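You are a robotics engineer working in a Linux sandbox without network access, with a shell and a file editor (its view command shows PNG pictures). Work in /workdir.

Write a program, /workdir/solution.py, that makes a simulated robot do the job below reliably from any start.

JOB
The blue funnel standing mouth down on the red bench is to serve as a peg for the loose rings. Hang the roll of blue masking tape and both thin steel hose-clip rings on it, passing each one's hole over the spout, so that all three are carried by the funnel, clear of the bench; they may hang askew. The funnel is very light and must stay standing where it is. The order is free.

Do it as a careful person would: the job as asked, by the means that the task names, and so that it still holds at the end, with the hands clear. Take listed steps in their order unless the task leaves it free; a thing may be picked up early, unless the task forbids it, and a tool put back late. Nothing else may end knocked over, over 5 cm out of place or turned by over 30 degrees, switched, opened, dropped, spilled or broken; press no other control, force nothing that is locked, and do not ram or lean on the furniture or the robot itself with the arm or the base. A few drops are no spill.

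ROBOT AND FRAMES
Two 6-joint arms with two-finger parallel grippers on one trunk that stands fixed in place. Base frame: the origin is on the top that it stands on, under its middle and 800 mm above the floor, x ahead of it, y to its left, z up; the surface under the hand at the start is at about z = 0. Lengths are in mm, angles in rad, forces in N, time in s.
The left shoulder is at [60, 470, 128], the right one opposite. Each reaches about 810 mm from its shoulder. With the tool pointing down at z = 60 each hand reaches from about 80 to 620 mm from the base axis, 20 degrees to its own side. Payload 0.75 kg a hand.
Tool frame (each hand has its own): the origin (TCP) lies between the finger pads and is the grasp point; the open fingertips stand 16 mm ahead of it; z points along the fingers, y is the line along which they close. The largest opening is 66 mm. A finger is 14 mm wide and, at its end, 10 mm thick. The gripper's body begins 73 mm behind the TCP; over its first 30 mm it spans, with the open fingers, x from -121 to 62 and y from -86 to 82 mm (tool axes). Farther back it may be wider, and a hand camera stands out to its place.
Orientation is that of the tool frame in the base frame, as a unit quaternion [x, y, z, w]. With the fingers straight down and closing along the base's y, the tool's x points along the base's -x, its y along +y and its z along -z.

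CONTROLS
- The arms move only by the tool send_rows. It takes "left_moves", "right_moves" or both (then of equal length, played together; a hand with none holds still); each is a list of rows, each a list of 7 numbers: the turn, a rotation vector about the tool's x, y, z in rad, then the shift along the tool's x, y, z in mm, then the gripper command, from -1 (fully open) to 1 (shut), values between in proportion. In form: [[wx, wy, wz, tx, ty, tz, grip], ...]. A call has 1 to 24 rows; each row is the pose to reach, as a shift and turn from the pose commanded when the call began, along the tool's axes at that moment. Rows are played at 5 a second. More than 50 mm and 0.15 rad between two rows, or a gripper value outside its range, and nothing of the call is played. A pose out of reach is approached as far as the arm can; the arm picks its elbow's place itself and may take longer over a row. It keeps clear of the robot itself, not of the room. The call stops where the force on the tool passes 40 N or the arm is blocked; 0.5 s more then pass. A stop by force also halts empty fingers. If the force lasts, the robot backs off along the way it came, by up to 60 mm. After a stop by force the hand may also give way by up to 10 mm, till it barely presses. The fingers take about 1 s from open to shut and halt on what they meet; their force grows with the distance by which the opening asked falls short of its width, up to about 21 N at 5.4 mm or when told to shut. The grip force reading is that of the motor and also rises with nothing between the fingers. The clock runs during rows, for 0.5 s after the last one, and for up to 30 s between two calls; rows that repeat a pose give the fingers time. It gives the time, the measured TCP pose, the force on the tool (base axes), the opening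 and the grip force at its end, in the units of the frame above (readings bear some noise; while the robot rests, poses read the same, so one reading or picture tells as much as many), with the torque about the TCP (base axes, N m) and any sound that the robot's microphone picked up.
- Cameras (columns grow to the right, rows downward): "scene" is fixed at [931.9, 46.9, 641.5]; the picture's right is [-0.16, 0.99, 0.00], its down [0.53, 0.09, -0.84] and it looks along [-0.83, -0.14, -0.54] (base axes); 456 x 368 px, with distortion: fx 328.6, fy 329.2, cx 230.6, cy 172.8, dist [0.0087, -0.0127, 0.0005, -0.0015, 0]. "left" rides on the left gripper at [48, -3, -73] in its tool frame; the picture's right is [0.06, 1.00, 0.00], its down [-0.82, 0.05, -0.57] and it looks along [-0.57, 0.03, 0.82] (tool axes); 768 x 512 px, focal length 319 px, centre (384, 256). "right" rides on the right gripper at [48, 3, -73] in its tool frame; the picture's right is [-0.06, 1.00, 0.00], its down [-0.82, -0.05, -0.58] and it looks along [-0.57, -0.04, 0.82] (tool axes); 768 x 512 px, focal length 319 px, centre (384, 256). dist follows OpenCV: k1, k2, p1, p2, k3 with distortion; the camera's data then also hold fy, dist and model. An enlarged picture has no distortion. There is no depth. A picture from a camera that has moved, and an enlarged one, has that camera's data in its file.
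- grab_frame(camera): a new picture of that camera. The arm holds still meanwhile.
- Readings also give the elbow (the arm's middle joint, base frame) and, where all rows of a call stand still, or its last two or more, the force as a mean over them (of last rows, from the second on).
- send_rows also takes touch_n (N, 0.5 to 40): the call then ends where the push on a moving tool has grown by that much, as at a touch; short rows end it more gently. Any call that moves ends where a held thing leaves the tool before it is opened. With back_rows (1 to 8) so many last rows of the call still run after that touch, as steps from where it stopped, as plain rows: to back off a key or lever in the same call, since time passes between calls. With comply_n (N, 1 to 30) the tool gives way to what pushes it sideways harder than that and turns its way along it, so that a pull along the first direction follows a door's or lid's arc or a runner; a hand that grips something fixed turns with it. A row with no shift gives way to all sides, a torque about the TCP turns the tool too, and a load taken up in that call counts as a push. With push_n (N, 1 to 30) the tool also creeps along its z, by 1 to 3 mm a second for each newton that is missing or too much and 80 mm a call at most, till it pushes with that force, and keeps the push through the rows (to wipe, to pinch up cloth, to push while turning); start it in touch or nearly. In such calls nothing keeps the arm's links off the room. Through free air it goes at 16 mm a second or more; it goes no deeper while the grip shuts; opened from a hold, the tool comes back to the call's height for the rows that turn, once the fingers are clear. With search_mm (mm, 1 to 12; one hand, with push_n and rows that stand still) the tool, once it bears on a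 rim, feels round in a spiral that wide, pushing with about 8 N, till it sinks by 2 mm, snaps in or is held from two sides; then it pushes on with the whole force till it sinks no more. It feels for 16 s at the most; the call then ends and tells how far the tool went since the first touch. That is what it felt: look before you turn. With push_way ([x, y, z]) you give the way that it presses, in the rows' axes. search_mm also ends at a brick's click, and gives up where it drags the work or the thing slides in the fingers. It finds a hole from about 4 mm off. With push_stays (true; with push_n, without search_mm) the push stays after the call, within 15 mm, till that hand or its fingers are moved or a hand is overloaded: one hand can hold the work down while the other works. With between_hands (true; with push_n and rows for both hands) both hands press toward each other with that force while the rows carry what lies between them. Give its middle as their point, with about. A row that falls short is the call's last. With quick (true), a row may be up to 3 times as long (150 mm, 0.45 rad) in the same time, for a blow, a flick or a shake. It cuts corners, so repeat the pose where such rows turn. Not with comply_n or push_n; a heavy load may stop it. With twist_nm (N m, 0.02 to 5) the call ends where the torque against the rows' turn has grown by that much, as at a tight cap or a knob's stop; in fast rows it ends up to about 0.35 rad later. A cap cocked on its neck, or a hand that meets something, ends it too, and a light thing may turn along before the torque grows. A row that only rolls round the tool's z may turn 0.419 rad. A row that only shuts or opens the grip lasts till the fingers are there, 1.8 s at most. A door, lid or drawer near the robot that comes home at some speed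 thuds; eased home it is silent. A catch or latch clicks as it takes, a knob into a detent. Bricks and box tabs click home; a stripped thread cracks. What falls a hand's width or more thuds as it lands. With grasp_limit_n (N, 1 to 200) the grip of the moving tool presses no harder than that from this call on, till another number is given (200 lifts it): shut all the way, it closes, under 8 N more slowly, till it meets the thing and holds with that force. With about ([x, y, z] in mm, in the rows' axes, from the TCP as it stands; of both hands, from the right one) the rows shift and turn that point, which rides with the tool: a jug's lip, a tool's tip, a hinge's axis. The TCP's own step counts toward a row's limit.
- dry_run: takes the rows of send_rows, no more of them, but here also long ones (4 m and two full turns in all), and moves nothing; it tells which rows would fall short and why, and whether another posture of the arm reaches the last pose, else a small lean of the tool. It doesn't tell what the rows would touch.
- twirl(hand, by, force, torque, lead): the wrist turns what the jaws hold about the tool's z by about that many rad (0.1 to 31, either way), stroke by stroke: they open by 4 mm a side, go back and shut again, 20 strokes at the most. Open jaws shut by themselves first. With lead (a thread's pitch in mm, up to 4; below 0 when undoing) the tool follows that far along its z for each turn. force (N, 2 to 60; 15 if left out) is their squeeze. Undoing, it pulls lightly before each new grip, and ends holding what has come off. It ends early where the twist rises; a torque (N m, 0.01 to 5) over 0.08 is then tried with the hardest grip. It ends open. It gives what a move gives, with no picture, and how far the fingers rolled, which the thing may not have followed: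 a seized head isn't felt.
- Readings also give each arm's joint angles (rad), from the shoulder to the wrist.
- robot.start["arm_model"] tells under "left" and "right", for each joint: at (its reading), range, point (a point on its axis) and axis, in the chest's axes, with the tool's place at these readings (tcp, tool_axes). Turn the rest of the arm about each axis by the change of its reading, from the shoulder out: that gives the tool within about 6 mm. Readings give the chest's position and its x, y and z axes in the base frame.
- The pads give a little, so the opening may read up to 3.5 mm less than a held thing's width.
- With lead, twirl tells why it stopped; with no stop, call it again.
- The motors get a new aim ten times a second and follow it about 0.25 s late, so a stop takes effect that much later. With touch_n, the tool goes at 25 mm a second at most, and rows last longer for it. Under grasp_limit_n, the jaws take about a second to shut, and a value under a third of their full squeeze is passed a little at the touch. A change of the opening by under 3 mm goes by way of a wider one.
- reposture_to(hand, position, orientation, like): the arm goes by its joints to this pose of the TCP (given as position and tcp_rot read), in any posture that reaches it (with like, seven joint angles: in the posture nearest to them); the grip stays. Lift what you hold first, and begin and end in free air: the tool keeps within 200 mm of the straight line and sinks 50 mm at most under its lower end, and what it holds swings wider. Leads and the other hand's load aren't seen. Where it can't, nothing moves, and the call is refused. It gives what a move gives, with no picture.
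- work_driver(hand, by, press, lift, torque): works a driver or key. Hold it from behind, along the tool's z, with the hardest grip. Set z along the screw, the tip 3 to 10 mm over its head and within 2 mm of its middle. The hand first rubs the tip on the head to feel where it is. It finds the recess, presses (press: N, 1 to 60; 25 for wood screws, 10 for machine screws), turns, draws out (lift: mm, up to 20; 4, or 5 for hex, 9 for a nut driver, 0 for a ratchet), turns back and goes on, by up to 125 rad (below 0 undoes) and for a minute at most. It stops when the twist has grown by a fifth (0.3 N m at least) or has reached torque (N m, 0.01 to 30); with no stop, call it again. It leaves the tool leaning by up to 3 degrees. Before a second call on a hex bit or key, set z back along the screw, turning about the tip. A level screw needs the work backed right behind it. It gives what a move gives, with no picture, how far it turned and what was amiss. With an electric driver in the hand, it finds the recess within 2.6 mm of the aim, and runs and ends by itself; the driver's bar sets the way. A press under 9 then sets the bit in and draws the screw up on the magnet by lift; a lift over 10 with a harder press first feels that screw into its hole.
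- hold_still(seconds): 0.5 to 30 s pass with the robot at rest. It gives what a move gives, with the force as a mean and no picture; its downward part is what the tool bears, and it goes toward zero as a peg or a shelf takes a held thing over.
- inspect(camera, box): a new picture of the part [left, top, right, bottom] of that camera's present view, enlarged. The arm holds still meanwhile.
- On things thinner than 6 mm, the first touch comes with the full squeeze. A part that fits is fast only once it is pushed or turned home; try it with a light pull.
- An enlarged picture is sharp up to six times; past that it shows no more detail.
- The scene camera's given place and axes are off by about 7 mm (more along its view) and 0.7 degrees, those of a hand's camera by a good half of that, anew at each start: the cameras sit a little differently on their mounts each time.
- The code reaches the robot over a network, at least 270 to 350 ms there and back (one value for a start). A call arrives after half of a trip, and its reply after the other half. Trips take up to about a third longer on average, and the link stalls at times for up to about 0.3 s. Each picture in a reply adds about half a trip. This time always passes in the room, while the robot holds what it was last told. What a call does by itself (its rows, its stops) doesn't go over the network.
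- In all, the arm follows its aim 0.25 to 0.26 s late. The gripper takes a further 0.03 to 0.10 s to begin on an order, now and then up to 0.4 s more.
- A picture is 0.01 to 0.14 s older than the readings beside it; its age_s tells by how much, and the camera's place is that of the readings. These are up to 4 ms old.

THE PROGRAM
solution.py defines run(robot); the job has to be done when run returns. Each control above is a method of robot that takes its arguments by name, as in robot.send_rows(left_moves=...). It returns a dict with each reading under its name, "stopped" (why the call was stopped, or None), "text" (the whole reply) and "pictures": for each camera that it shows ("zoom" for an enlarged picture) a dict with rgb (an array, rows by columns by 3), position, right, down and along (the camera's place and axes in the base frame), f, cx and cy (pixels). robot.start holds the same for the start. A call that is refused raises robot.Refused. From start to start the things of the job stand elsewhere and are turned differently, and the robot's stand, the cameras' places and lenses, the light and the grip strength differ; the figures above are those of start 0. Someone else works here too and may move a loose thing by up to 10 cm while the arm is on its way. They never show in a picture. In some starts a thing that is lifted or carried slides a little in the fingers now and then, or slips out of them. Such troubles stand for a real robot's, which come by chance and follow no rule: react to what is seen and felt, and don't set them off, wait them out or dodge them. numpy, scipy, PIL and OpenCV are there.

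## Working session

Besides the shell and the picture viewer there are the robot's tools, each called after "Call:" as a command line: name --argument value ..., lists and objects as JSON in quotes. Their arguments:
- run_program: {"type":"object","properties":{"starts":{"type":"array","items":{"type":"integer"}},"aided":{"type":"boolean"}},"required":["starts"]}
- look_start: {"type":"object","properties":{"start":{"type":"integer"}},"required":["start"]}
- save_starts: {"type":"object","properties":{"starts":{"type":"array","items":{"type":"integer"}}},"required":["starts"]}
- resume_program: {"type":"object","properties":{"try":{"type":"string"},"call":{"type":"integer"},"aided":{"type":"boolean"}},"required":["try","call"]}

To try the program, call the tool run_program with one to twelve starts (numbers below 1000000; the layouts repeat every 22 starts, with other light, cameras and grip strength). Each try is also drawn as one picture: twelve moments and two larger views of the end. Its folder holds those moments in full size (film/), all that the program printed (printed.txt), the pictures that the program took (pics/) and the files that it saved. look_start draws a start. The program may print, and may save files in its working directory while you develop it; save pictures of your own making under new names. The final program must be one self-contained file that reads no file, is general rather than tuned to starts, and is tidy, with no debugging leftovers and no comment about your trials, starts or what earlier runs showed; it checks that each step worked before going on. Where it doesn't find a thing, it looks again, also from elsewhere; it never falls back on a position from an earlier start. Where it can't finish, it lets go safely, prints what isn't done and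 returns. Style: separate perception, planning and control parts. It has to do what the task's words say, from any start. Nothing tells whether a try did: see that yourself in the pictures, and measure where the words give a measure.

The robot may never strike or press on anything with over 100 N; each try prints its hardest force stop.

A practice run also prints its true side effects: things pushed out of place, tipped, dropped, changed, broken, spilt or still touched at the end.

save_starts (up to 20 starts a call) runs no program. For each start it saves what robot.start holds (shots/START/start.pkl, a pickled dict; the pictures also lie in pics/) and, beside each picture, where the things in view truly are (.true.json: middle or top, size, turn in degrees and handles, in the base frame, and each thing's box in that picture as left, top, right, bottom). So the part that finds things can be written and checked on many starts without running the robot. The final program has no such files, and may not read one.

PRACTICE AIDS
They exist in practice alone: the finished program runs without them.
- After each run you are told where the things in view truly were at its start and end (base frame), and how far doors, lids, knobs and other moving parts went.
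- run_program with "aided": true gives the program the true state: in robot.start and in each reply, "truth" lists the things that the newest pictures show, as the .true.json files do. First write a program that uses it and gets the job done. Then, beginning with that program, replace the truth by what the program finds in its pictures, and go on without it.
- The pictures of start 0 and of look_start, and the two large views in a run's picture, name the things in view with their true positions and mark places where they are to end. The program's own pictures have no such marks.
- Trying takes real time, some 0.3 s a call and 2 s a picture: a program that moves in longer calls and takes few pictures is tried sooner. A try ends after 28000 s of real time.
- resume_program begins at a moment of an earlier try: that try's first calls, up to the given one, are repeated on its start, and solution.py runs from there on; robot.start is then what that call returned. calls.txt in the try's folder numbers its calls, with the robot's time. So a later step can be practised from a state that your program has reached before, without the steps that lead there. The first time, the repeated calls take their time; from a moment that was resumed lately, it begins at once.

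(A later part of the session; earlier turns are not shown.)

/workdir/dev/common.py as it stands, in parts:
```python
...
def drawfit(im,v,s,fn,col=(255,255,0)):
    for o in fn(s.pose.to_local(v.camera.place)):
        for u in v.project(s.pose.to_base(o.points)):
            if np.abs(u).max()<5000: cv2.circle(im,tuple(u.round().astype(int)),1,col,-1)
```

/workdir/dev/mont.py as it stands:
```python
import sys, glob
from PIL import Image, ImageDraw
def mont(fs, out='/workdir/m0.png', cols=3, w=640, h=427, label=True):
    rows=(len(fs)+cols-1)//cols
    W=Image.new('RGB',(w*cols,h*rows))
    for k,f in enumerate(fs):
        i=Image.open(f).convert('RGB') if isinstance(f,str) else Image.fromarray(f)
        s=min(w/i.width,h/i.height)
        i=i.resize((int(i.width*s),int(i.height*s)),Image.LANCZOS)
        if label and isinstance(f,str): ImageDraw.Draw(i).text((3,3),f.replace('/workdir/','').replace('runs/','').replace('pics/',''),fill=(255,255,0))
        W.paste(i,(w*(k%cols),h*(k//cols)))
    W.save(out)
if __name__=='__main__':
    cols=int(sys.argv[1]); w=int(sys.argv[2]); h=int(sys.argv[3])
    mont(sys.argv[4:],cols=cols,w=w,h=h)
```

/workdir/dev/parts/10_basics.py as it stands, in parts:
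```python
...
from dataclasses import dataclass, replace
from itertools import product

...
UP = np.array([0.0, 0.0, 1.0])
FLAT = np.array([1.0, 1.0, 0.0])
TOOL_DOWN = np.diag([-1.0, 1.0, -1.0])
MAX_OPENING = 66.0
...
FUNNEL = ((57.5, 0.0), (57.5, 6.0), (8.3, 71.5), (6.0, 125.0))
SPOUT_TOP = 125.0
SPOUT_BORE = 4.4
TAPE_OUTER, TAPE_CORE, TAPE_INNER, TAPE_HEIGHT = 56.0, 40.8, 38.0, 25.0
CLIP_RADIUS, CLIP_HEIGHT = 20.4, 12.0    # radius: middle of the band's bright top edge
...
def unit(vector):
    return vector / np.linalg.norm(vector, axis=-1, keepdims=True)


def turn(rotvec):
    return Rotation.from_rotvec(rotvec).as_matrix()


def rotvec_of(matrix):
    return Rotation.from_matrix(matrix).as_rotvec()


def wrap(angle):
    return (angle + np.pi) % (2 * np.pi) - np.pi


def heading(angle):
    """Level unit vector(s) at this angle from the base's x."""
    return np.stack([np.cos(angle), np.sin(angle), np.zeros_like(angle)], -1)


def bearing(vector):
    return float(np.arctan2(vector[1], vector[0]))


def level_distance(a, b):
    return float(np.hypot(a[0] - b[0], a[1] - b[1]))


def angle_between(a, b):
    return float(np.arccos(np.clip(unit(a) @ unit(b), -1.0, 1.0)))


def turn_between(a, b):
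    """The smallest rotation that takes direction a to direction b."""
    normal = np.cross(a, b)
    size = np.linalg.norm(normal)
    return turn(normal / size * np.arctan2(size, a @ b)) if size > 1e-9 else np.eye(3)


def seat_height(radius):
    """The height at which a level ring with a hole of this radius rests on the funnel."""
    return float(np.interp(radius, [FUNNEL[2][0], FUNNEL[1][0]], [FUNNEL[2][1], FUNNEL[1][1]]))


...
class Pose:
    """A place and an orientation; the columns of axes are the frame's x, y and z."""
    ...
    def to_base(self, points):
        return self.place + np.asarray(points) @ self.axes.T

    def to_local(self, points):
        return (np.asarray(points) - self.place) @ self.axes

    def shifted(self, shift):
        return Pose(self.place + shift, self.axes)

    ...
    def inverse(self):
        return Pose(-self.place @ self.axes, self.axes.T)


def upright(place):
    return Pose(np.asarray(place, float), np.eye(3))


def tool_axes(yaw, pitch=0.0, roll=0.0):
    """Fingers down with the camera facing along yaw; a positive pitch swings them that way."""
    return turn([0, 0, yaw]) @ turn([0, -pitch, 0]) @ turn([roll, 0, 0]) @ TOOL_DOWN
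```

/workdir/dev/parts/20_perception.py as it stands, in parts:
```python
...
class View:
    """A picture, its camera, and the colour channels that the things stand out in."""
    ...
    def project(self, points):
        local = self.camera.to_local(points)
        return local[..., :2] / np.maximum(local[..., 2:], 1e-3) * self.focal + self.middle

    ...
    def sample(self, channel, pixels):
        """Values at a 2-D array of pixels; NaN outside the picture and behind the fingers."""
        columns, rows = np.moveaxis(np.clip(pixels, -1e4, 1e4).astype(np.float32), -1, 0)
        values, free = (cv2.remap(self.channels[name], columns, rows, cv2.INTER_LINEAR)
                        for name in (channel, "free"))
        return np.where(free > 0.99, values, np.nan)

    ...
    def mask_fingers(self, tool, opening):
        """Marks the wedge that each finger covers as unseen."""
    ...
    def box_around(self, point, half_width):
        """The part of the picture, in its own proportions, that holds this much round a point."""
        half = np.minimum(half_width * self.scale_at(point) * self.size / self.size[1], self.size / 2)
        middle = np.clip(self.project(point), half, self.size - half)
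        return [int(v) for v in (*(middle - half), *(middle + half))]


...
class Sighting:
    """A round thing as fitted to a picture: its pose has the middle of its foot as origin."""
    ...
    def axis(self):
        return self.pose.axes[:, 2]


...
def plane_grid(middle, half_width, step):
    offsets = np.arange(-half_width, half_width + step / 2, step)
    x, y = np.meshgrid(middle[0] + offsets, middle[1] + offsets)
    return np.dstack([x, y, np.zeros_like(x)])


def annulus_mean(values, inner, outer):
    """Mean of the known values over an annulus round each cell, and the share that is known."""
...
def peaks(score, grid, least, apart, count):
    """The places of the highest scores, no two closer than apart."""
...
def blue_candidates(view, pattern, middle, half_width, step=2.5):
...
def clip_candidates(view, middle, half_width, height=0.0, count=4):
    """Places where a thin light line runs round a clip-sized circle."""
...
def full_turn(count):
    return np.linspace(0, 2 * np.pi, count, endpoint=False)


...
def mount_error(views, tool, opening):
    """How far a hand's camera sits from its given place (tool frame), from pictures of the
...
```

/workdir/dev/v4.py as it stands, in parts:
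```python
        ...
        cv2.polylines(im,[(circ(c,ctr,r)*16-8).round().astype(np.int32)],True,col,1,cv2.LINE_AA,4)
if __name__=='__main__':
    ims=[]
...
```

View /workdir/m0.png

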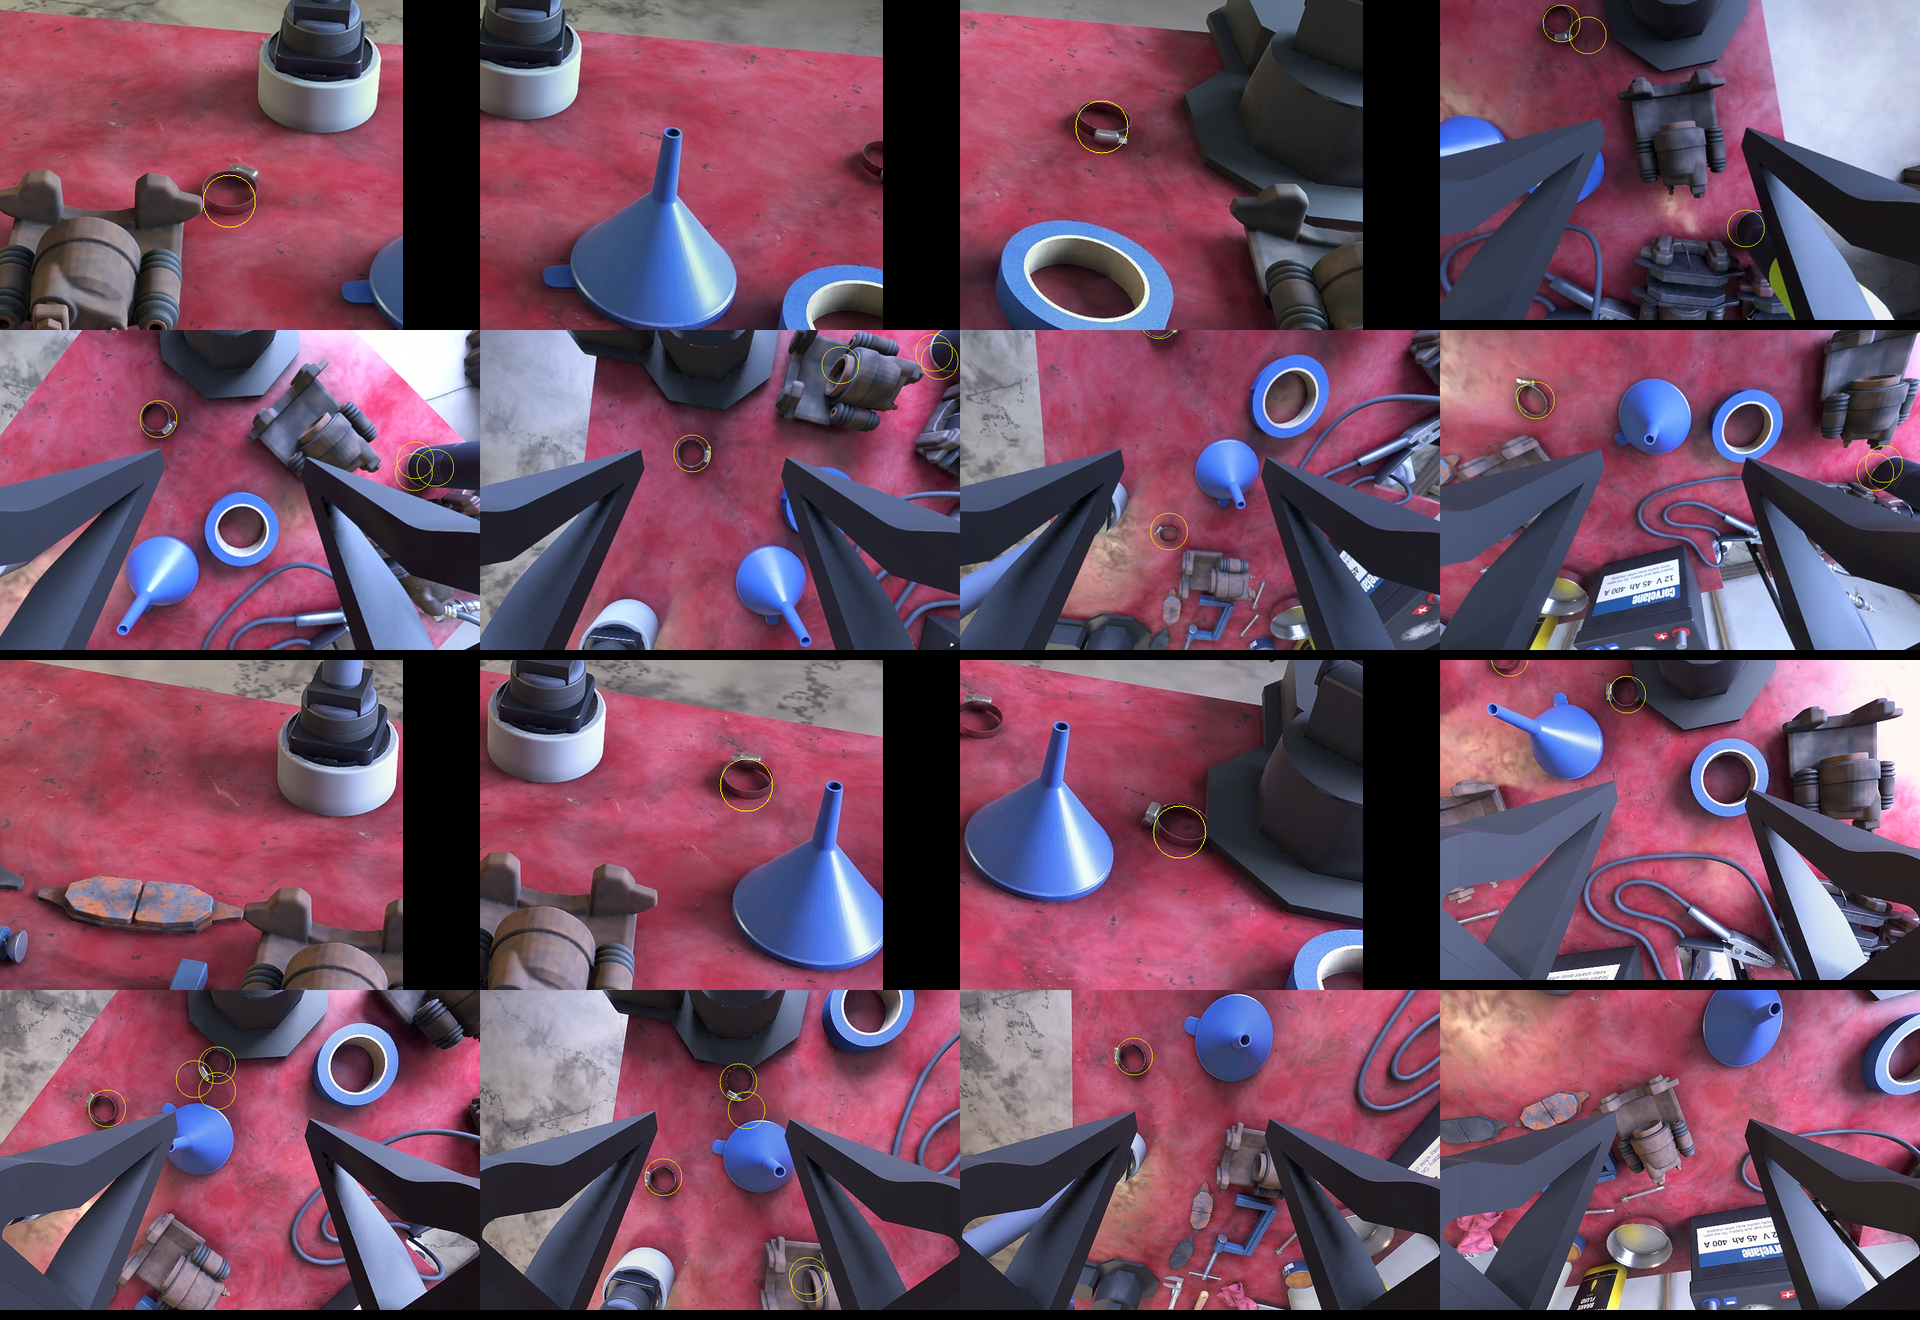

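```bash
cd /workdir/dev; cat > parts/25_finding.py <<'E'


# ---- the things themselves --------------------------------------------------

def best_of(sightings, least):
    sightings = [sighting for sighting in sightings if sighting.support >= least]
    return max(sightings, key=lambda sighting: sighting.support, default=None)


def find_blue(view, pattern, outlines_from, middle, half_width, least):
    fits = [fit_outlines(view, outlines_from, upright(place), (12, 6, 3, 1.5, 1), (30, 30, 10), 0.06)
            for place in blue_candidates(view, pattern, middle, half_width)]
    return best_of([fit for fit in fits if angle_between(fit.axis, UP) < 0.25], least)


def find_funnel(view, middle, half_width):
    return find_blue(view, FUNNEL_PATTERN, funnel_outlines, middle, half_width, 0.55)


def find_tapes(view, middle, half_width):
    tape = find_blue(view, TAPE_PATTERN, tape_outlines, middle, half_width, 0.35)
    return [tape] if tape else []


def find_clips(view, middle, half_width):
    clips = []
    for place in clip_candidates(view, middle, half_width, height=middle[2]):
        top = place + CLIP_HEIGHT * UP
        guesses = (upright(place + depth * unit(top - view.camera.place)) for depth in (0, -12, 12))
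        clip = best_of([fit_outlines(view, clip_outlines, guess, (3, 2, 1, 1), (30, 30, 12), 0.06)
                        for guess in guesses], 0.45)
        if clip:
            clip.housing = find_housing(view, clip.pose)
            clips.append(clip)
    return clips


def find_housing(view, clip):
    """The way from a clip's middle to its screw housing: the pale lump outside the band."""
    ways = heading(full_turn(72))
    points = np.arange(23.0, 28.0)[:, None, None] * ways + 0.8 * CLIP_HEIGHT * UP
    red = view.sample("red", view.project(clip.to_base(points)))
    pale = np.nan_to_num(np.clip(1 - red / max(np.nanmedian(red), 0.1), 0, 1)).mean(0)
    pale = sum(np.roll(pale, shift) for shift in range(-5, 6)) / 11
    return clip.axes @ ways[pale.argmax()] if pale.max() > 0.25 else None


def find_spout(view, expected, half_width):
    """The middle of the spout's tip: a dark disc in a blue rim."""
    step = 0.4
    grid = plane_grid(expected, half_width + 8, step) + expected[2] * UP
    light, blue = (view.sample(name, view.project(grid)) for name in ("light", "blue"))
    bore, known = annulus_mean(light, 0, 0.7 * SPOUT_BORE / step)
    rim, rim_blue = (annulus_mean(image, 1.05 * SPOUT_BORE / step, 1.3 * SPOUT_BORE / step)[0]
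                     for image in (light, blue))
    score = np.where(known > 0.6, (rim - bore) * np.clip(rim_blue / 0.3, 0, 1), 0.0)
    fits = [fit_outlines(view, spout_outlines, upright(place - SPOUT_TOP * UP), (1.5, 0.8, 0.4),
                         (20, 20, 10), 0.05, tolerance=0.2) for place in peaks(score, grid, 0.2, 6, 3)]
    spout = best_of(fits, 0.6)
    return spout.pose.to_base(SPOUT_TOP * UP) if spout else None


class ClutterMap:
    """Where the bench is covered by something other than the job's things, as seen from above."""
    STEP, HALF_WIDTH, MIDDLE = 4.0, 720.0, np.array([200.0, 0.0, 0.0])

    def __init__(self):
        self.grid = plane_grid(self.MIDDLE, self.HALF_WIDTH, self.STEP)
        self.weight = np.full(self.grid.shape[:2], 1e-3)
        self.covered = 0.5 * self.weight

    def add(self, view):
        """Near and steep views count the most."""
        red, blue = (view.sample(name, view.project(self.grid)) for name in ("red", "blue"))
        bare = np.clip(np.maximum(red - 0.08, blue - 0.25) / 0.1, 0, 1)
        rays = view.camera.place - self.grid
        weight = np.where(np.isfinite(bare), (300 * rays[..., 2] / (rays ** 2).sum(-1)) ** 4, 0.0)
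        self.covered += weight * np.nan_to_num(1 - bare)
        self.weight += weight

    def under(self, points):
        """For each point, how likely it is that something stands on the bench below it."""
        cells = np.round((points - self.grid[0, 0])[:, 1::-1] / self.STEP).astype(int)
        cells = tuple(np.clip(cells, 0, len(self.grid) - 1).T)
        return self.covered[cells] / self.weight[cells]
E
cat > parts/30_planning.py <<'E'


# =============================================================================
# Planning
# =============================================================================

UPPER_ARM, FOREARM, WRIST_TO_TCP = 305.9, 300.0, 200.0
PAD = np.array([2.5, 0.0, 11.0])     # the part of the pads that takes a ring, in the tool frame
TRAVEL_HEIGHT = 200.0                # of the TCP: a held ring then clears the spout
HOVER = 110.0                        # how far back along the fingers an approach begins

ARM_BASE = ((72.0, 0.0), (72.0, 78.0), (50.0, 82.0), (50.0, 160.0))
ARM_PLATE = ((106.0, 0.0), (106.0, 11.0))
MAST = ((50.0, 0.0), (50.0, 45.0), (40.0, 50.0), (40.0, 85.0), (22.0, 90.0), (22.0, 450.0))


@dataclass(frozen=True)
class RingKind:
    """What is known of a kind of ring, and how it is held."""
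    name: str
    outlines: Callable
    find: Callable
    outer: float
    hole: float
    height: float
    pinch_offset: float              # from its middle to between the pads
    pinch_height: float              # from its foot to the middle of the pads
    widths: tuple                    # the least and the greatest opening that holding it gives
    opening: float                   # with which the fingers come down round it
    lean: float                      # how far it leans when hung, for a finger to clear the spout


TAPE = RingKind("roll of tape", tape_outlines, find_tapes, TAPE_OUTER, TAPE_INNER, TAPE_HEIGHT,
                pinch_offset=47.0, pinch_height=13.0, widths=(12.0, 26.0), opening=46.0, lean=0.17)
CLIP = RingKind("hose clip", clip_outlines, find_clips, 30.0, 20.0, CLIP_HEIGHT,
                pinch_offset=0.0, pinch_height=7.0, widths=(33.0, 56.0), opening=MAX_OPENING, lean=0.0)


@dataclass(frozen=True)
class Grasp:
    """A way to hold a level ring: the tool's yaw and pitch, and the side its middle lies on."""
    yaw: float
    pitch: float
    side: float

    def pose(self, kind, foot):
        axes = tool_axes(self.yaw, self.pitch)
        height = kind.pinch_height + 4 * abs(np.sin(self.pitch))
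        pads = foot + height * UP - self.side * kind.pinch_offset * axes[:, 1]
        return Pose(pads - axes @ PAD, axes)


def backed_off(tool, distance):
    return tool.shifted(-distance * tool.axes[:, 2])


def raised(tool, height=TRAVEL_HEIGHT):
    return tool.shifted(max(height - tool.place[2], 0.0) * UP)


def gripper_points(opening):
    """Points on the surface of the fingers, the rail and the cameras, in the tool frame."""
    points = []
    for z, back, front, thickness in ((16, -3, 9, 3), (0, -8, 12, 10), (-20, -15, 14, 18),
                                      (-40, -24, 22, 26), (-60, -28, 29, 29)):
        points += product((back, front), np.outer((-1, 1), (opening / 2, opening / 2 + thickness)).flat, [z])
    points += product((-38, 0, 30), np.linspace(-84, 84, 9), [-74])
    points += product((-122, -100, -70), (-24, 0, 24), (-95, -140))
    points += product([62], (-10, 10), [-79])
    return np.array(points, float)


def distances(points, foot, profile):
    """From each point to an upright round solid; about zero inside it."""
    radii, heights = np.transpose(profile)
    levels = np.linspace(heights[0], heights[-1], int(heights[-1] / 5) + 2)
    points = points - foot
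    outside = np.hypot(points[:, :1], points[:, 1:2]) - np.interp(levels, heights, radii)
    return np.hypot(np.maximum(outside, 0), points[:, 2:] - levels).min(1)


def crowding(gap, wanted):
    """A cost that grows from 0, at the gap wanted, to 1 at none."""
    return max(1 - gap / wanted, 0.0) ** 2


def posture_cost(shoulder, tool):
    """How awkward this pose of the tool is for the arm; infinite if out of its reach."""
    wrist = tool.to_base([0, 0, -WRIST_TO_TCP]) - shoulder
    span, outward = np.linalg.norm(wrist), heading(bearing(wrist))
    if not 100 < span < UPPER_ARM + FOREARM - 8:
        return np.inf
    slope = np.arcsin(wrist[2] / span) - np.arccos((span ** 2 + FOREARM ** 2 - UPPER_ARM ** 2) / (2 * span * FOREARM))
    forearm = np.cos(slope) * outward + np.sin(slope) * UP
    bend = angle_between(forearm, tool.axes[:, 2])
    if bend > 2.12 or np.cross(forearm, tool.axes[:, 2]) @ np.cross(UP, outward) < 0.2:
        return np.inf
    links = shoulder + wrist - np.linspace(0, FOREARM, 12)[:, None] * forearm
    mast_gap = distances(links, np.zeros(3), MAST).min() - 35
    return (crowding(UPPER_ARM + FOREARM - span, 70) + 20 * crowding(mast_gap, 40)
            + 0.08 * wrap(yaw_of(tool) - bearing(outward)) ** 2)


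def yaw_of(tool):
    return bearing(turn_between(tool.axes[:, 2], -UP) @ -tool.axes[:, 0])


class Surroundings:
    """What a hand has to keep clear of: round solids at known places, and clutter."""

    def __init__(self, shoulders):
        self.clutter = ClutterMap()
        self.fixtures = [(np.zeros(3), MAST, 20.0)]
        for shoulder in shoulders:
            self.fixtures += [(shoulder * FLAT, ARM_BASE, 20.0), (shoulder * FLAT, ARM_PLATE, 1.0)]

    def cost(self, points, solids, own_place, own_radius):
        """Solids are (foot, profile, weight); clutter within own_radius of own_place is no obstacle."""
        cost = sum(weight * crowding(distances(points, foot, profile).min(), 25)
                   for foot, profile, weight in self.fixtures + solids)
        points = points[np.linalg.norm((points - own_place) * FLAT, axis=1) > own_radius]
        exposure = np.interp(points[:, 2], (0, 80, 100, 200, 240), (1.0, 0.6, 0.15, 0.1, 0.0))
        return cost + 0.5 * (exposure * self.clutter.under(points) ** 2).sum()


YAWS = np.linspace(-2.1, 2.1, 29)        # of the tool, from the way the arm points
PITCHES = (0.0, -0.2, 0.2, -0.4, 0.4, -0.55, 0.55)


def rank_grasps(shoulder, kind, ring, surroundings, solids):
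    """The ways to take this ring off the bench as (cost, grasp), best first."""
    foot, ranked = ring.place * FLAT, []
    points = gripper_points(kind.opening)
    sides = (-1.0, 1.0) if kind.pinch_offset else (0.0,)
    for yaw, pitch, side in product(bearing(foot - shoulder) + YAWS, PITCHES, sides):
        grasp = Grasp(yaw, pitch, side)
        tool = grasp.pose(kind, foot)
        cost = 2.5 * pitch ** 2 + max(posture_cost(shoulder, pose) for pose in (tool, raised(backed_off(tool, HOVER))))
        if np.isfinite(cost):
            swept = np.vstack([backed_off(tool, back).to_base(points) for back in (0, 35, 70)])
            cost += surroundings.cost(swept, solids, foot, kind.outer)
            if ring.housing is not None:
                cost += 1.5 * min(abs(ring.housing @ tool.axes[:, 1]) / 0.7, 1.0) ** 4
            ranked.append((cost, grasp))
    return sorted(ranked, key=lambda entry: entry[0])


def carrying(axes, kind, held, middle):
    """The pose of the tool that brings the middle of a held ring to this place."""
    return Pose(middle - axes @ held.to_base(kind.height / 2 * UP), axes)


def rank_carries(shoulder, kind, held, low, high, surroundings):
    """The tool's axes for lowering a held ring's middle from high to low as (cost, axes), best first."""
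    points, ranked = gripper_points(kind.widths[1]), []
    roll = -kind.lean * np.sign(held.place[1])
    for yaw, pitch in product(bearing(low - shoulder) + YAWS, PITCHES):
        axes = tool_axes(yaw, pitch, roll)
        tool = carrying(axes, kind, held, low)
        askew = angle_between(tool_axes(yaw, pitch) @ held.axes[:, 2], UP)
        cost = 12 * askew ** 2 + 0.5 * pitch ** 2 + max(
            posture_cost(shoulder, pose) for pose in (tool, raised(carrying(axes, kind, held, high))))
        if np.isfinite(cost):
            ranked.append((cost + surroundings.cost(tool.to_base(points), [], low, FUNNEL[0][0] + 10), axes))
    return sorted(ranked, key=lambda entry: entry[0])


def eased(length, angle, step):
    """Shares of a move at which to set rows: it starts and ends slowly."""
    count = int(np.ceil(1.5 * max(length / step, angle / 0.13, 1e-3)))
    shares = np.linspace(0, 1, count + 1)[1:]
    return shares ** 2 * (3 - 2 * shares)


def straight(start, goal, step):
    shift, rotvec = goal.place - start.place, rotvec_of(goal.axes @ start.axes.T)
    return [Pose(start.place + share * shift, turn(share * rotvec) @ start.axes)
            for share in eased(np.linalg.norm(shift), np.linalg.norm(rotvec), step)]


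def swing(shoulder, start, goal, step):
    """A path round the shoulder, on which the wrist never turns through its dead side."""
    def polar(tool):
        arm, yaw = tool.place - shoulder, yaw_of(tool)
        tilt = rotvec_of(tool_axes(yaw).T @ tool.axes)
        return np.r_[bearing(arm), np.hypot(arm[0], arm[1]), arm[2], wrap(yaw - bearing(arm)), tilt]

    first, change = polar(start), polar(goal) - polar(start)
    length = np.linalg.norm([change[0] * max(first[1], first[1] + change[1]), change[1], change[2]])
    angle = abs(change[0] + change[3]) + np.linalg.norm(change[4:])
    path = []
    for share in eased(length, angle, step):
        azimuth, radius, height, yaw, *tilt = first + share * change
        path.append(Pose(shoulder + radius * heading(azimuth) + height * UP, tool_axes(azimuth + yaw) @ turn(tilt)))
    return path


def route(shoulder, start, goal, step):
    """Up to the travel height, round the shoulder, and down."""
    return (straight(start, raised(start), step) + swing(shoulder, raised(start), raised(goal), step)
            + straight(raised(goal), goal, step))


# Where a hand looks from: (radius, azimuth toward the other arm, height, yaw from that azimuth, pitch).
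LOOKOUTS = ((220, 0.25, 240, 0.0, -0.5), (220, 0.9, 230, 0.0, -0.5), (220, 1.45, 230, 0.0, -0.5),
            (300, 1.35, 270, 0.0, -0.1), (370, 1.15, 270, -0.85, -0.1), (480, 1.25, 250, -0.3, 0.1))
PARKING = (280, 0.3, 300, 0.0, 0.0)


def station(shoulder, radius, azimuth, height, yaw, pitch):
    inward = -np.sign(shoulder[1])
    place = shoulder * FLAT + radius * heading(inward * azimuth) + height * UP
    return Pose(place, tool_axes(inward * (azimuth + yaw), pitch))
E
cat > parts/40_control.py <<'E'


# =============================================================================
# Control
# =============================================================================

MAX_ROWS = 24


class Setback(Exception):
    """A step did not work; the message says how."""


class Hand:
    """One arm with its gripper and its camera. Moves are made from where the tool is read to be,
    so that repeating one takes out what the soft joints have left over."""

    def __init__(self, robot, side):
        self.robot, self.side = robot, side
        start = robot.start
        upper_arm = start["arm_model"][side]["point"][1]
        self.shoulder = np.add(start["chest position"], np.asarray(upper_arm) @ np.asarray(start["chest axes"]))
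        self.grip = -1.0
        self.read(start)
        self.lens = View(start["pictures"][side])
        self.lens.camera = self.pose.inverse() @ self.lens.camera
        self.mount_error = None

    def read(self, reply):
        self.pose = Pose(np.asarray(reply[f"{self.side}_position"], float),
                         Rotation.from_quat(reply[f"{self.side}_tcp_rot"]).as_matrix())
        self.opening = float(reply[f"{self.side}_gripper_width"])

    def rows(self, path):
        steps = [self.pose.inverse() @ pose for pose in path]
        rows = [[*map(float, rotvec_of(step.axes)), *map(float, step.place), self.grip] for step in steps]
        return {f"{self.side}_moves": rows}

    def follow(self, path):
        """Plays the path in calls of limited length and turn."""
        while path:
            turns = [np.linalg.norm(rotvec_of(self.pose.axes.T @ pose.axes)) for pose in path[:MAX_ROWS]]
            count = next((index for index, angle in enumerate(turns) if angle > 2.0), len(turns))
            reply = self.robot.send_rows(**self.rows(path[:count]))
            self.read(reply)
            if reply["stopped"]:
                raise Setback(f"the {self.side} arm stopped: {reply['stopped']}")
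            lag = self.pose @ path[count - 1].inverse()
            path = path[count:]
            path = [Pose(pose.place + share * (lag.to_base(pose.place) - pose.place),
                         turn(share * rotvec_of(lag.axes)) @ pose.axes)
                    for pose, share in zip(path, np.linspace(1, 0, len(path) + 1)[1:])]

    def move(self, goal, step=20.0, tolerance=np.inf):
        """Goes straight there, and nudges the tool on while it rests farther off than tolerance."""
        for _ in range(3):
            self.follow(straight(self.pose, goal, step) + [goal])
            if np.linalg.norm(self.pose.place - goal.place) <= tolerance:
                break

    def travel(self, goal, step=40.0):
        self.follow(route(self.shoulder, self.pose, goal, step) + [goal])

    def can_reach(self, goal):
        path = swing(self.shoulder, self.pose, raised(goal), 400.0)[3::4] + [raised(goal), goal]
        return "fall short" not in self.robot.dry_run(**self.rows(path))["text"]

    def set_opening(self, opening):
        self.grip = float(np.clip(1 - 2 * opening / MAX_OPENING, -1, 1))
        self.follow([self.pose] * 3)

    def look(self, point=None, half_width=None):
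        """A new picture: the whole view, or enlarged to hold half_width round a point."""
        if point is None:
            view = View(self.robot.grab_frame(camera=self.side)["pictures"][self.side])
        else:
            box = self.lens.box_around(self.pose.to_local(point), half_width)
            view = View(self.robot.inspect(camera=self.side, box=box)["pictures"]["zoom"])
        self.pose = view.camera @ self.lens.camera.inverse()
        if self.mount_error is not None:
            view.camera = view.camera.shifted(self.pose.axes @ self.mount_error)
        view.mask_fingers(self.pose, self.opening)
        return view
E
cat > parts/50_job.py <<'E'


# =============================================================================
# The job
# =============================================================================

WORK_MIDDLE, WORK_HALF_WIDTH = np.array([140.0, 180.0, 0.0]), 400.0


class Job:
    def __init__(self, robot):
        self.robot = robot
        self.hands = [Hand(robot, side) for side in ("left", "right")]
        self.surroundings = Surroundings([hand.shoulder for hand in self.hands])
        self.funnel = None
        self.loose = {TAPE: [], CLIP: []}
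        self.hung = []

    # ---- searching ----

    def note(self, view):
        self.surroundings.clutter.add(view)
        funnel = find_funnel(view, WORK_MIDDLE, WORK_HALF_WIDTH)
        self.funnel = best_of([s for s in (self.funnel, funnel) if s], 0)
        for kind, known in self.loose.items():
            for ring in kind.find(view, WORK_MIDDLE, WORK_HALF_WIDTH):
                same = [other for other in known if level_distance(other.place, ring.place) < 45]
                known[:] = [other for other in known if not any(other is s for s in same)] + [best_of([ring, *same], 0)]
            known.sort(key=lambda ring: -ring.support)

    def survey(self, hand):
        views = []
        for lookout in LOOKOUTS:
            hand.travel(station(hand.shoulder, *lookout))
            views.append(hand.look())
            self.note(views[-1])
        if hand.mount_error is None:
            hand.mount_error = mount_error(views[::-1], hand.pose, hand.opening)

    def solids(self, ring):
        solids = [(self.funnel.place * FLAT, FUNNEL, 20.0)]
        return solids

    # ---- picking ----

    def choose_grasp(self, hand, kind, ring):
        for cost, grasp in rank_grasps(hand.shoulder, kind, ring, self.surroundings, self.solids(ring))[:25]:
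            if hand.can_reach(grasp.pose(kind, ring.place * FLAT)):
                return grasp
        raise Setback(f"no way to take the {kind.name}")

    def look_again(self, hand, kind, ring, half_width):
        view = hand.look(ring.place, kind.outer + half_width)
        found = kind.find(view, ring.place, half_width)
        if not found:
            raise Setback(f"the {kind.name} is not where it was")
        return min(found, key=lambda other: level_distance(other.place, ring.place))

    def aim(self, hand, kind, ring, grasp):
        """The pose to be read at the grasp; the ring's axis tells how the hand really leans."""
        truing = turn_between(ring.axis, UP)
        foot = hand.pose.place + truing @ (ring.place - hand.pose.place)
        tool = grasp.pose(kind, foot)
        return Pose(tool.place, truing.T @ tool.axes)

    def pick(self, hand, kind, ring):
        grasp = self.choose_grasp(hand, kind, ring)
        hand.travel(backed_off(grasp.pose(kind, ring.place * FLAT), HOVER))
        self.surroundings.clutter.add(hand.look())
        ring = self.look_again(hand, kind, ring, 45)
        grasp = self.choose_grasp(hand, kind, ring)
        hand.set_opening(kind.opening)
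        hand.move(backed_off(self.aim(hand, kind, ring, grasp), HOVER))
        for back in (40, 0):
            ring = self.look_again(hand, kind, ring, 25)
            hand.move(backed_off(self.aim(hand, kind, ring, grasp), back), tolerance=2.0)
        view = hand.look(ring.place, kind.outer + 15)
        ring = fit_outlines(view, kind.outlines, ring.pose, (5, 3, 1.5, 1), 8, 0.04)
        held = hand.pose.inverse() @ ring.pose
        hand.set_opening(0)
        if not kind.widths[0] < hand.opening < kind.widths[1]:
            raise Setback("missed")
        hand.move(hand.pose.shifted(30 * UP), step=10)
        return self.check_hold(hand, kind, Pose(held.place * [1, 0, 1] + [0, grasp.side * kind.pinch_offset, 0], held.axes))

    def check_hold(self, hand, kind, held):
        ring = hand.pose @ held
        view = hand.look(ring.place, kind.outer + 15)
        ring = fit_outlines(view, kind.outlines, ring, (6, 3, 1.5, 1), 8, 0.15)
        return hand.pose.inverse() @ ring.pose

    # ---- hanging ----

    def hang(self, hand, kind, held):
        tip = self.funnel.place * FLAT + SPOUT_TOP * UP
        stack = sum(other.height for other in self.hung if other is kind)
        depth = SPOUT_TOP - (seat_height(kind.hole) + stack + kind.height / 2 + 8)
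        low, high = tip - depth * UP, tip + 60 * UP
        axes = rank_carries(hand.shoulder, kind, held, low, high, self.surroundings)[0][1]
        hand.travel(carrying(axes, kind, held, high), step=30)
        for above in (30, 0, -depth / 2, -depth):
            hand.look()
            held = self.check_hold(hand, kind, held)
            found = find_spout(hand.look(tip, 35), tip, 30)
            tip = tip if found is None else found
            hand.move(carrying(axes, kind, held, tip + above * UP), step=10, tolerance=2.0)
        hand.look()
        hand.set_opening(hand.opening + 10)
        hand.look()
        hand.move(backed_off(hand.pose, 110), step=15)
        hand.set_opening(MAX_OPENING)
        hand.look()
        hand.look(tip - 60 * UP, 65)
        self.hung.append(kind)

    def run(self):
        hand = self.hands[0]
        self.survey(hand)
        for kind in (TAPE, CLIP, CLIP):
            try:
                ring = self.loose[kind].pop(0)
                self.hang(hand, kind, self.pick(hand, kind, ring))
            except Setback as setback:
                print(setback)
                hand.look()
                hand.set_opening(MAX_OPENING)
                hand.move(raised(hand.pose))
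        hand.travel(station(hand.shoulder, *PARKING))


def run(robot):
    Job(robot).run()
E
sed -i 's/^from itertools import product/from itertools import product\nfrom typing import Callable/' parts/10_basics.py
cat > hook.py <<'E'


# ---------------- development hook (not part of the final program) ----------------
import pickle as _pickle, builtins as _b, traceback as _tb, time as _time
np.set_printoptions(precision=1, suppress=True, linewidth=220)
_LOG = open('log.txt', 'a')
_S = dict(n=0, t=0.0, truth={}, data=[], hand=None)
def log(*a): _b.print(*a, file=_LOG, flush=True)
def print(*a):
    log('PRINT', *a); _b.print(*a)
def _truth(r):
    for n in ('funnel', 'masking tape', 'hose clip'):
        ts = [t for t in (r.get('truth') or []) if t['name'] == n]
        if ts:
            s = ' '.join('%s t%.0f' % (np.array(t['centre'], float), t.get('tilt', 0)) for t in ts)
            if _S['truth'].get(n) != s: log('      truth', n, s)
            _S['truth'][n] = s
class _Robot:
    def __init__(s, robot): s._r = robot; s.start = robot.start; s.Refused = robot.Refused; s.n = 0; _truth(robot.start)
    def __getattr__(s, name):
        f = getattr(s._r, name)
        def call(**kw):
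            s.n += 1
            r = f(**kw)
            if name == 'send_rows':
                side = 'left' if 'left_moves' in kw else 'right'
                rows = kw[side + '_moves']
                log('  #%d rows %s n=%d d=%s t=%.1f p=%s w=%.1f F=%s %s' % (s.n, side[0], len(rows), np.array(rows[-1][3:6]), r['time'], np.array(r[side + '_position']), r[side + '_gripper_width'], np.array(r[side + '_force']).round(), r['stopped'] or ''))
                if r['stopped'] or 'sound' in r['text'].lower() or 'short' in r['text']: log('    TEXT', [l for l in r['text'].split('\n') if not l.startswith(('left_', 'right_', 'chest'))])
            elif name == 'dry_run':
                if 'fall short' in r['text']: log('  #%d dry' % s.n, r['text'][:200].replace('\n', ' '))
            _truth(r)
            for k, c in (r.get('pictures') or {}).items(): _S['last'] = c
            return r
        return call
_look = Hand.look
def _look2(self, *a, **k):
    v = _look(self, *a, **k)
    v.index = len(_S['data']); _S['hand'] = self
    _S['data'].append(dict(cam=_S['last'], p=self.pose.place, R=self.pose.axes, w=self.opening, mount=self.mount_error, fits=[], call=self.robot.n))
    log('  #%d look %d %s' % (self.robot.n, v.index, 'zoom' if a else ''))
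    return v
Hand.look = _look2
def _rel(p):
    return _S['hand'].pose.to_local(p) if _S['hand'] else p
_fit = fit_outlines
def fit_outlines(view, fn, *a, **k):
    s = _fit(view, fn, *a, **k)
    if hasattr(view, 'index'):
        _S['data'][view.index]['fits'].append((fn.__name__, s.pose.place, s.pose.axes, s.support))
        if s.support > 0.3:
            p = s.pose.to_base(SPOUT_TOP * UP) if fn is spout_outlines else s.place
            log('     fit %s s=%.2f at %s tilt %s | in tool %s %s' % (fn.__name__[:-9], s.support, p, np.degrees(s.axis[:2]), _rel(p), np.degrees((s.axis @ _S['hand'].pose.axes)[:2])))
    return s
def _wrap(name):
    f = getattr(Job, name)
    def g(self, *a, **k):
        t = _time.process_time()
        log('>', name, *[getattr(x, 'name', None) or getattr(x, 'side', '') for x in a])
        r = f(self, *a, **k)
        log('<', name, r if isinstance(r, (Grasp, bool)) else '', 'cpu %.1f' % (_time.process_time() - t))
        return r
    setattr(Job, name, g)
for _n in ('survey', 'choose_grasp', 'pick', 'hang'):
    if hasattr(Job, _n): _wrap(_n)
_run = run
def run(robot):
    try: _run(_Robot(robot))
    except BaseException:
        log(_tb.format_exc()); raise
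    finally:
        for d in _S['data']:
            d['cam'] = dict(d['cam']); d['cam']['rgb'] = cv2.imencode('.png', d['cam']['rgb'])[1]
        _pickle.dump(_S['data'], open('data.pkl', 'wb'))
E
cat > build.sh <<'E'
#!/bin/sh
cd /workdir/dev
if [ "$1" = final ]; then cat parts/*.py > ../solution.py; else cat parts/*.py hook.py $1 > ../solution.py; fi
python3 -m py_compile ../solution.py
E
chmod +x build.sh; ./build.sh
python3 - <<'E'
exec(open('/workdir/dev/common.py').read())
sh=np.array([60,470,128.])
S=Surroundings([sh,sh*[1,-1,1]])
t=time.time()
for P,k in (((270,250),TAPE),((139,-130),CLIP),((154,447),CLIP),((60,370),CLIP),((66,296),CLIP),((81,63),CLIP)):
    r=rank_grasps(sh,k,Sighting(upright([*P,0]),1),S,[(np.array([221,102,0.]),FUNNEL,20)])
    print(P,[(round(c,2),round(g.yaw-bearing(np.array(P)-sh[:2]),2),g.pitch,g.side) for c,g in r[:3]],len(r),time.time()-t)
# lean sign: hand must lean away from the ring's middle
held=Pose(np.array([0,47,24.]),TOOL_DOWN)
ax=rank_carries(sh,TAPE,held,np.array([221,102,50.]),np.array([221,102,185.]),S)[0][1]
print(-ax[:,2], ax@held.place)
for l in LOOKOUTS: print(station(sh,*l).place, posture_cost(sh,station(sh,*l)))
E
```

```text
(270, 250) [(np.float64(5.25), np.float64(-0.15), 0.0, 1.0), (np.float64(5.25), np.float64(0.15), 0.0, -1.0), (np.float64(5.26), np.float64(-0.3), 0.0, 1.0)] 396 0.7888638973236084
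(139, -130) [(np.float64(11.53), np.float64(0.0), 0.4, 0.0), (np.float64(11.54), np.float64(-0.15), 0.4, 0.0), (np.float64(11.54), np.float64(0.15), 0.4, 0.0)] 30 0.8766524791717529
(154, 447) [(np.float64(13.91), np.float64(0.0), -0.4, 0.0), (np.float64(15.43), np.float64(-0.15), -0.4, 0.0), (np.float64(15.43), np.float64(0.15), -0.4, 0.0)] 183 1.298943281173706
(60, 370) [(np.float64(13.75), np.float64(0.0), -0.4, 0.0), (np.float64(14.32), np.float64(-0.15), -0.4, 0.0), (np.float64(14.32), np.float64(0.15), -0.4, 0.0)] 183 1.657644510269165
(66, 296) [(np.float64(10.65), np.float64(0.0), 0.0, 0.0), (np.float64(10.65), np.float64(0.15), 0.0, 0.0), (np.float64(10.65), np.float64(-0.15), 0.0, 0.0)] 198 2.028146266937256
(81, 63) [(np.float64(11.98), np.float64(-1.65), 0.2, 0.0), (np.float64(12.12), np.float64(-0.15), 0.4, 0.0), (np.float64(12.57), np.float64(1.35), -0.2, 0.0)] 180 2.3638975620269775
[0.15 0.07 0.99] [ 38.72  16.94 -31.61]
[273.16 415.57 240.  ] 0.0
[196.75 297.67 230.  ] 0.0
[ 86.51 251.6  230.  ] 0.0
[125.7  177.28 270.  ] 0.0
[211.14 132.28 270.  ] 0.05260109035816268
[211.35  14.49 250.  ] 0.1438731961747603
```

```bash
cd /workdir/dev; sed -i 's/roll = -kind.lean \* np.sign/roll = kind.lean * np.sign/' parts/30_planning.py; ./build.sh
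```

```text
(no output)
```

Call:
run_program --starts '[0]' --aided true

```text
start 0: the program ran to its end; ended at 221 s after 123 calls; force stops 1, the hardest at 48 N; side effects: none; picture: runs/010_start0/film.png
truly, at the start (base frame, mm): masking tape middle [270.0, 250.0, 13.0], turned -90.0 degrees; funnel middle [221.0, 102.0, 63.0], turned -78.0 degrees; hose clip middle [139.0, -53.0, 6.0], turned -114.0 degrees; hose clip middle [66.0, 296.0, 6.0], turned 86.0 degrees; C-clamp screw middle [278.0, -477.0, 13.0], turned to 0.0 degrees (shut 0.0, open 16920.0); tin of brake grease middle [515.0, -430.0, 15.0], turned -80.0 degrees; pink shop rag middle [404.0, -605.0, 14.0]; caliper guide pin middle [435.0, -329.0, 7.0], turned -99.0 degrees; measuring jug middle [605.0, -525.0, 73.0], turned -20.0 degrees; C-clamp foot middle [274.0, -371.0, 13.0], slid to 0.0 (shut 0.0, open 118.0); blue C-clamp middle [307.0, -318.0, 13.0], turned -88.0 degrees; lid middle [650.0, -385.0, 216.0], turned -82.0 degrees; black worn brake pad middle [195.0, -480.0, 5.0], turned -97.0 degrees; spray button middle [441.0, 523.0, 214.0], slid to -0.0 (shut 0.0, open 3.0); brake fluid bottle middle [650.0, -385.0, 112.0], turned -82.0 degrees; old dirty brake caliper right sleeve middle [285.0, 379.0, 35.0], slid to 0.0 (shut 0.0, open 58.0)
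truly, at the end (base frame, mm): masking tape middle [185.0, 281.0, 13.0], turned -87.0 degrees; funnel middle [218.0, 100.0, 63.0], turned -78.0 degrees; hose clip middle [211.0, 119.0, 65.0], turned -153.0 degrees; hose clip middle [217.0, 122.0, 74.0], turned 169.0 degrees; C-clamp screw middle [278.0, -477.0, 13.0], turned to 0.0 degrees (shut 0.0, open 16920.0); tin of brake grease middle [515.0, -430.0, 15.0], turned -80.0 degrees; pink shop rag middle [404.0, -605.0, 14.0]; caliper guide pin middle [435.0, -329.0, 7.0], turned -99.0 degrees; measuring jug middle [605.0, -525.0, 73.0], turned -20.0 degrees; C-clamp foot middle [274.0, -371.0, 13.0], slid to 0.0 (shut 0.0, open 118.0); blue C-clamp middle [307.0, -318.0, 13.0], turned -88.0 degrees; old dirty brake caliper bleed screw middle [333.0, 402.0, 39.0], turned to 0.0 degrees (shut 0.0, open 90.0); old dirty brake caliper right sleeve middle [285.0, 379.0, 35.0], slid to 0.0 (shut 0.0, open 58.0); lid middle [650.0, -385.0, 216.0], turned -82.0 degrees; old dirty brake caliper left sleeve middle [292.0, 476.0, 35.0], slid to 0.0 (shut 0.0, open 58.0); old dirty brake caliper middle [264.0, 429.0, 36.0], turned -94.0 degrees
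truly, parts that move: C-clamp screw turns from 0 (shut) to 16920 (open) degrees: 0 at the start, 0 to 0 on the way, 0 at the end; C-clamp foot slides from 0 (shut) to 118 (open) mm: 0 at the start, 0 to 0 on the way, 0 at the end; spray button slides from 0 (shut) to 3 (open) mm: -0 at the start, -0 to -0 on the way, -0 at the end; old dirty brake caliper right sleeve slides from 0 (shut) to 58 (open) mm: 0 at the start, 0 to 0 on the way, 0 at the end; old dirty brake caliper piston slides from 0 (shut) to 16 (open) mm: 8.4 at the start, 8.4 to 8.4 on the way, 8.4 at the end; old dirty brake caliper bleed screw turns from 0 (shut) to 90 (open) degrees: 0 at the start, 0 to 0 on the way, 0 at the end; old dirty brake caliper left sleeve slides from 0 (shut) to 58 (open) mm: 0 at the start, 0 to 0 on the way, 0 at the end; vernier slider slides from 0 (shut) to 150 (open) mm: 30 at the start, 30 to 30 on the way, 30 at the end
the left arm stopped: stopped in row 8 (left hand): the force on the tool passed its limit at 48 N (the readings are from after the stop); the commanded pose is now the measured one
```

```bash
cd /workdir; cat > dev/show.py <<'E'
import sys
from common import *
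def load(run):
    D=pickle.load(open(glob.glob(f'/workdir/runs/{run}*/data.pkl')[-1],'rb'))
    for d in D: d['cam']['rgb']=cv2.imdecode(d['cam']['rgb'],1)
    return D
def view_of(d):
    v=View(d['cam']); v.rgb=d['cam']['rgb']; v.tool=Pose(d['p'],d['R'])
    if d['w'] is not None:
        if d['mount'] is not None: v.camera=v.camera.shifted(d['R']@d['mount'])
        v.mask_fingers(v.tool,d['w'])
    return v
def drawn(d,i,least=0.2):
    v=view_of(d); im=v.rgb.copy(); y=20
    best={}
    for n,p,R,s in d['fits']:
        k=(n,tuple(np.round(p[:2]/60)))
        if s>least and s>best.get(k,(0,))[0]: best[k]=(s,n,p,R)
    for s,n,p,R in best.values():
        if n in globals(): drawfit(im,v,Sighting(Pose(p,R),s),globals()[n])
        cv2.putText(im,'%s %.2f'%(n[:5],s),(70,y),0,0.7,(255,255,0),2); y+=24
    cv2.putText(im,str(i),(5,28),0,1,(0,255,0),2)
    return im
if __name__=='__main__':
    D=load(sys.argv[1]); idx=[]
    for a in sys.argv[2].split(','):
        a=a.split('-'); idx+=list(range(int(a[0]),min(int(a[-1])+1,len(D))))
    cols=int(sys.argv[3]) if len(sys.argv)>3 else 4
    w=min(768,1800//cols)
    mont([drawn(D[i],i,2 if len(sys.argv)>4 else 0.2) for i in idx],cols=cols,w=w,h=w*2//3)
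E
grep -v "^     fit" runs/010_start0/log.txt | head -50; grep -n "fit tape" runs/010_start0/log.txt | head -20; cd dev; python3 show.py 010_start0 6-17
```

```text
      truth funnel [221. 102.  63.] t0
      truth masking tape [270. 250.  13.] t0
      truth hose clip [139. -53.   6.] t0 [ 66. 296.   6.] t0
> survey left
  #1 rows l n=12 d=[-3.6 94.7 96.8] t=3.1 p=[272.8 413.7 242.1] w=66.0 F=[ 2. -0.  5.] 
  #2 look 0 
  #3 rows l n=11 d=[  33.4 -130.7   31.7] t=12.2 p=[197.6 300.1 233. ] w=66.0 F=[ 2. -1.  5.] 
  #4 look 1 
  #5 rows l n=10 d=[  25.9 -116.6   18.5] t=21.2 p=[ 86.2 250.1 225.4] w=66.0 F=[ 2. -9.  6.] 
  #6 look 2 
  #7 rows l n=9 d=[-45.1  30.3 -76.9] t=30.8 p=[124.9 181.  266.4] w=66.0 F=[-1.  6. -7.] 
  #8 look 3 
  #9 rows l n=16 d=[-65.   73.3 -10.2] t=40.3 p=[211.2 132.9 273.9] w=66.0 F=[-5.  9. -6.] 
  #10 look 4 
  #11 rows l n=13 d=[ -36.9 -112.3   22.3] t=50.1 p=[212.2  15.9 250.3] w=66.0 F=[-6. 20. -9.] 
  #12 look 5 
< survey  cpu 43.7
> pick left roll of tape 
> choose_grasp left roll of tape 
< choose_grasp Grasp(yaw=np.float64(-1.0053328951573455), pitch=0.0, side=1.0) cpu 0.9
  #14 rows l n=13 d=[152.1 125.2 103.1] t=64.4 p=[230.1 200.1 135.4] w=66.0 F=[ 2. -1.  7.] 
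  #15 look 6 
  #16 look 7 zoom
> choose_grasp left roll of tape 
< choose_grasp Grasp(yaw=np.float64(-1.152918447335956), pitch=0.0, side=1.0) cpu 1.0
  #18 rows l n=3 d=[0. 0. 0.] t=68.6 p=[229.5 200.7 133.3] w=46.0 F=[-3.  5. -0.] 
  #19 rows l n=4 d=[27.8  6.9 -1.6] t=70.2 p=[222.2 226.9 129.3] w=46.0 F=[  7. -12.   2.] 
  #20 look 8 zoom
  #21 rows l n=6 d=[ 0.9 -1.1 65.3] t=72.9 p=[221.2 223.   72. ] w=46.0 F=[ 2. -2.  7.] 
      truth masking tape [203. 281.  13.] t0
  #22 rows l n=2 d=[3.1 0.3 8. ] t=74.1 p=[221.  225.3  63.2] w=46.0 F=[ 3. -2.  6.] 
  #23 look 9 zoom
  #24 rows l n=8 d=[ 52.7 -50.   37.1] t=77.0 p=[172.5 239.7  41.1] w=47.3 F=[-5.  8. -2.] stopped in row 8 (left hand): the force on the tool passed its limit at 48 N (the readings are from after the stop); the commanded pose is now the measured one
    TEXT ['time: 77.0', "left joints allow a turn about the tool's z of: [2.967, -2.967]", 'stops so far: 1, the hardest at 48 N', 'stopped in row 8 (left hand): the force on the tool passed its limit at 48 N (the readings are from after the stop); the commanded pose is now the measured one']
      truth masking tape [185. 281.  12.] t0
PRINT the left arm stopped: stopped in row 8 (left hand): the force on the tool passed its limit at 48 N (the readings are from after the stop); the commanded pose is now the measured one
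      truth masking tape [185. 281.  13.] t0
  #25 look 10 
  #26 rows l n=3 d=[0. 0. 0.] t=79.3 p=[172.2 239.4  41.2] w=65.8 F=[-3.  4.  2.] 
  #27 rows l n=13 d=[ -13.5   -0.4 -158.2] t=82.7 p=[173.4 237.8 192.4] w=65.8 F=[  1.   0. -10.] 
> pick left hose clip 
> choose_grasp left hose clip 
< choose_grasp Grasp(yaw=np.float64(-2.324437271200777), pitch=0.4, side=0.0) cpu 0.2
  #29 rows l n=23 d=[-250.3 -118.9   87.7] t=88.7 p=[174.9 -44.  136.7] w=65.8 F=[ 2. -4.  7.] 
  #30 look 11 
  #31 look 12 zoom
> choose_grasp left hose clip 
< choose_grasp Grasp(yaw=np.float64(-0.6752893476473785), pitch=0.2, side=0.0) cpu 0.2
  #33 rows l n=3 d=[0. 0. 0.] t=92.7 p=[174.7 -43.5 135. ] w=65.8 F=[ 1. -2.  4.] 
  #34 rows l n=21 d=[-27.2 -28.5  20.9] t=97.7 p=[129.7 -48.2 122.5] w=65.8 F=[-1. 18. -4.] 
16:     fit tape s=1.00 at [267.3 231.5   7.9] tilt [-0.9  3.5] | in tool [-193.9   13.3  149.7] [30.6  1.1]
36:     fit tape s=0.99 at [253.8 231.    4.2] tilt [-0.   2.8] | in tool [ -8.4 134.5 264.2] [9.2 1. ]
43:     fit tape s=0.95 at [260.1 227.4   3.1] tilt [-0.7  1.5] | in tool [-44.2 109.3 266.1] [6.8 0.3]
65:     fit tape s=0.87 at [263.7 236.9  -1.4] tilt [-0.3  2.9] | in tool [ 16.5  48.3 135.8] [1.3 1.2]
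71:     fit tape s=0.83 at [265.3 237.8  -0.2] tilt [-1.  3.] | in tool [ -4.4  46.2 128.5] [ 1.8 -0.8]
76:     fit tape s=0.45 at [196.8 270.3  -2.8] tilt [0.  1.8] | in tool [54.8 -3.8 62.5] [-1.8  0.7]
```

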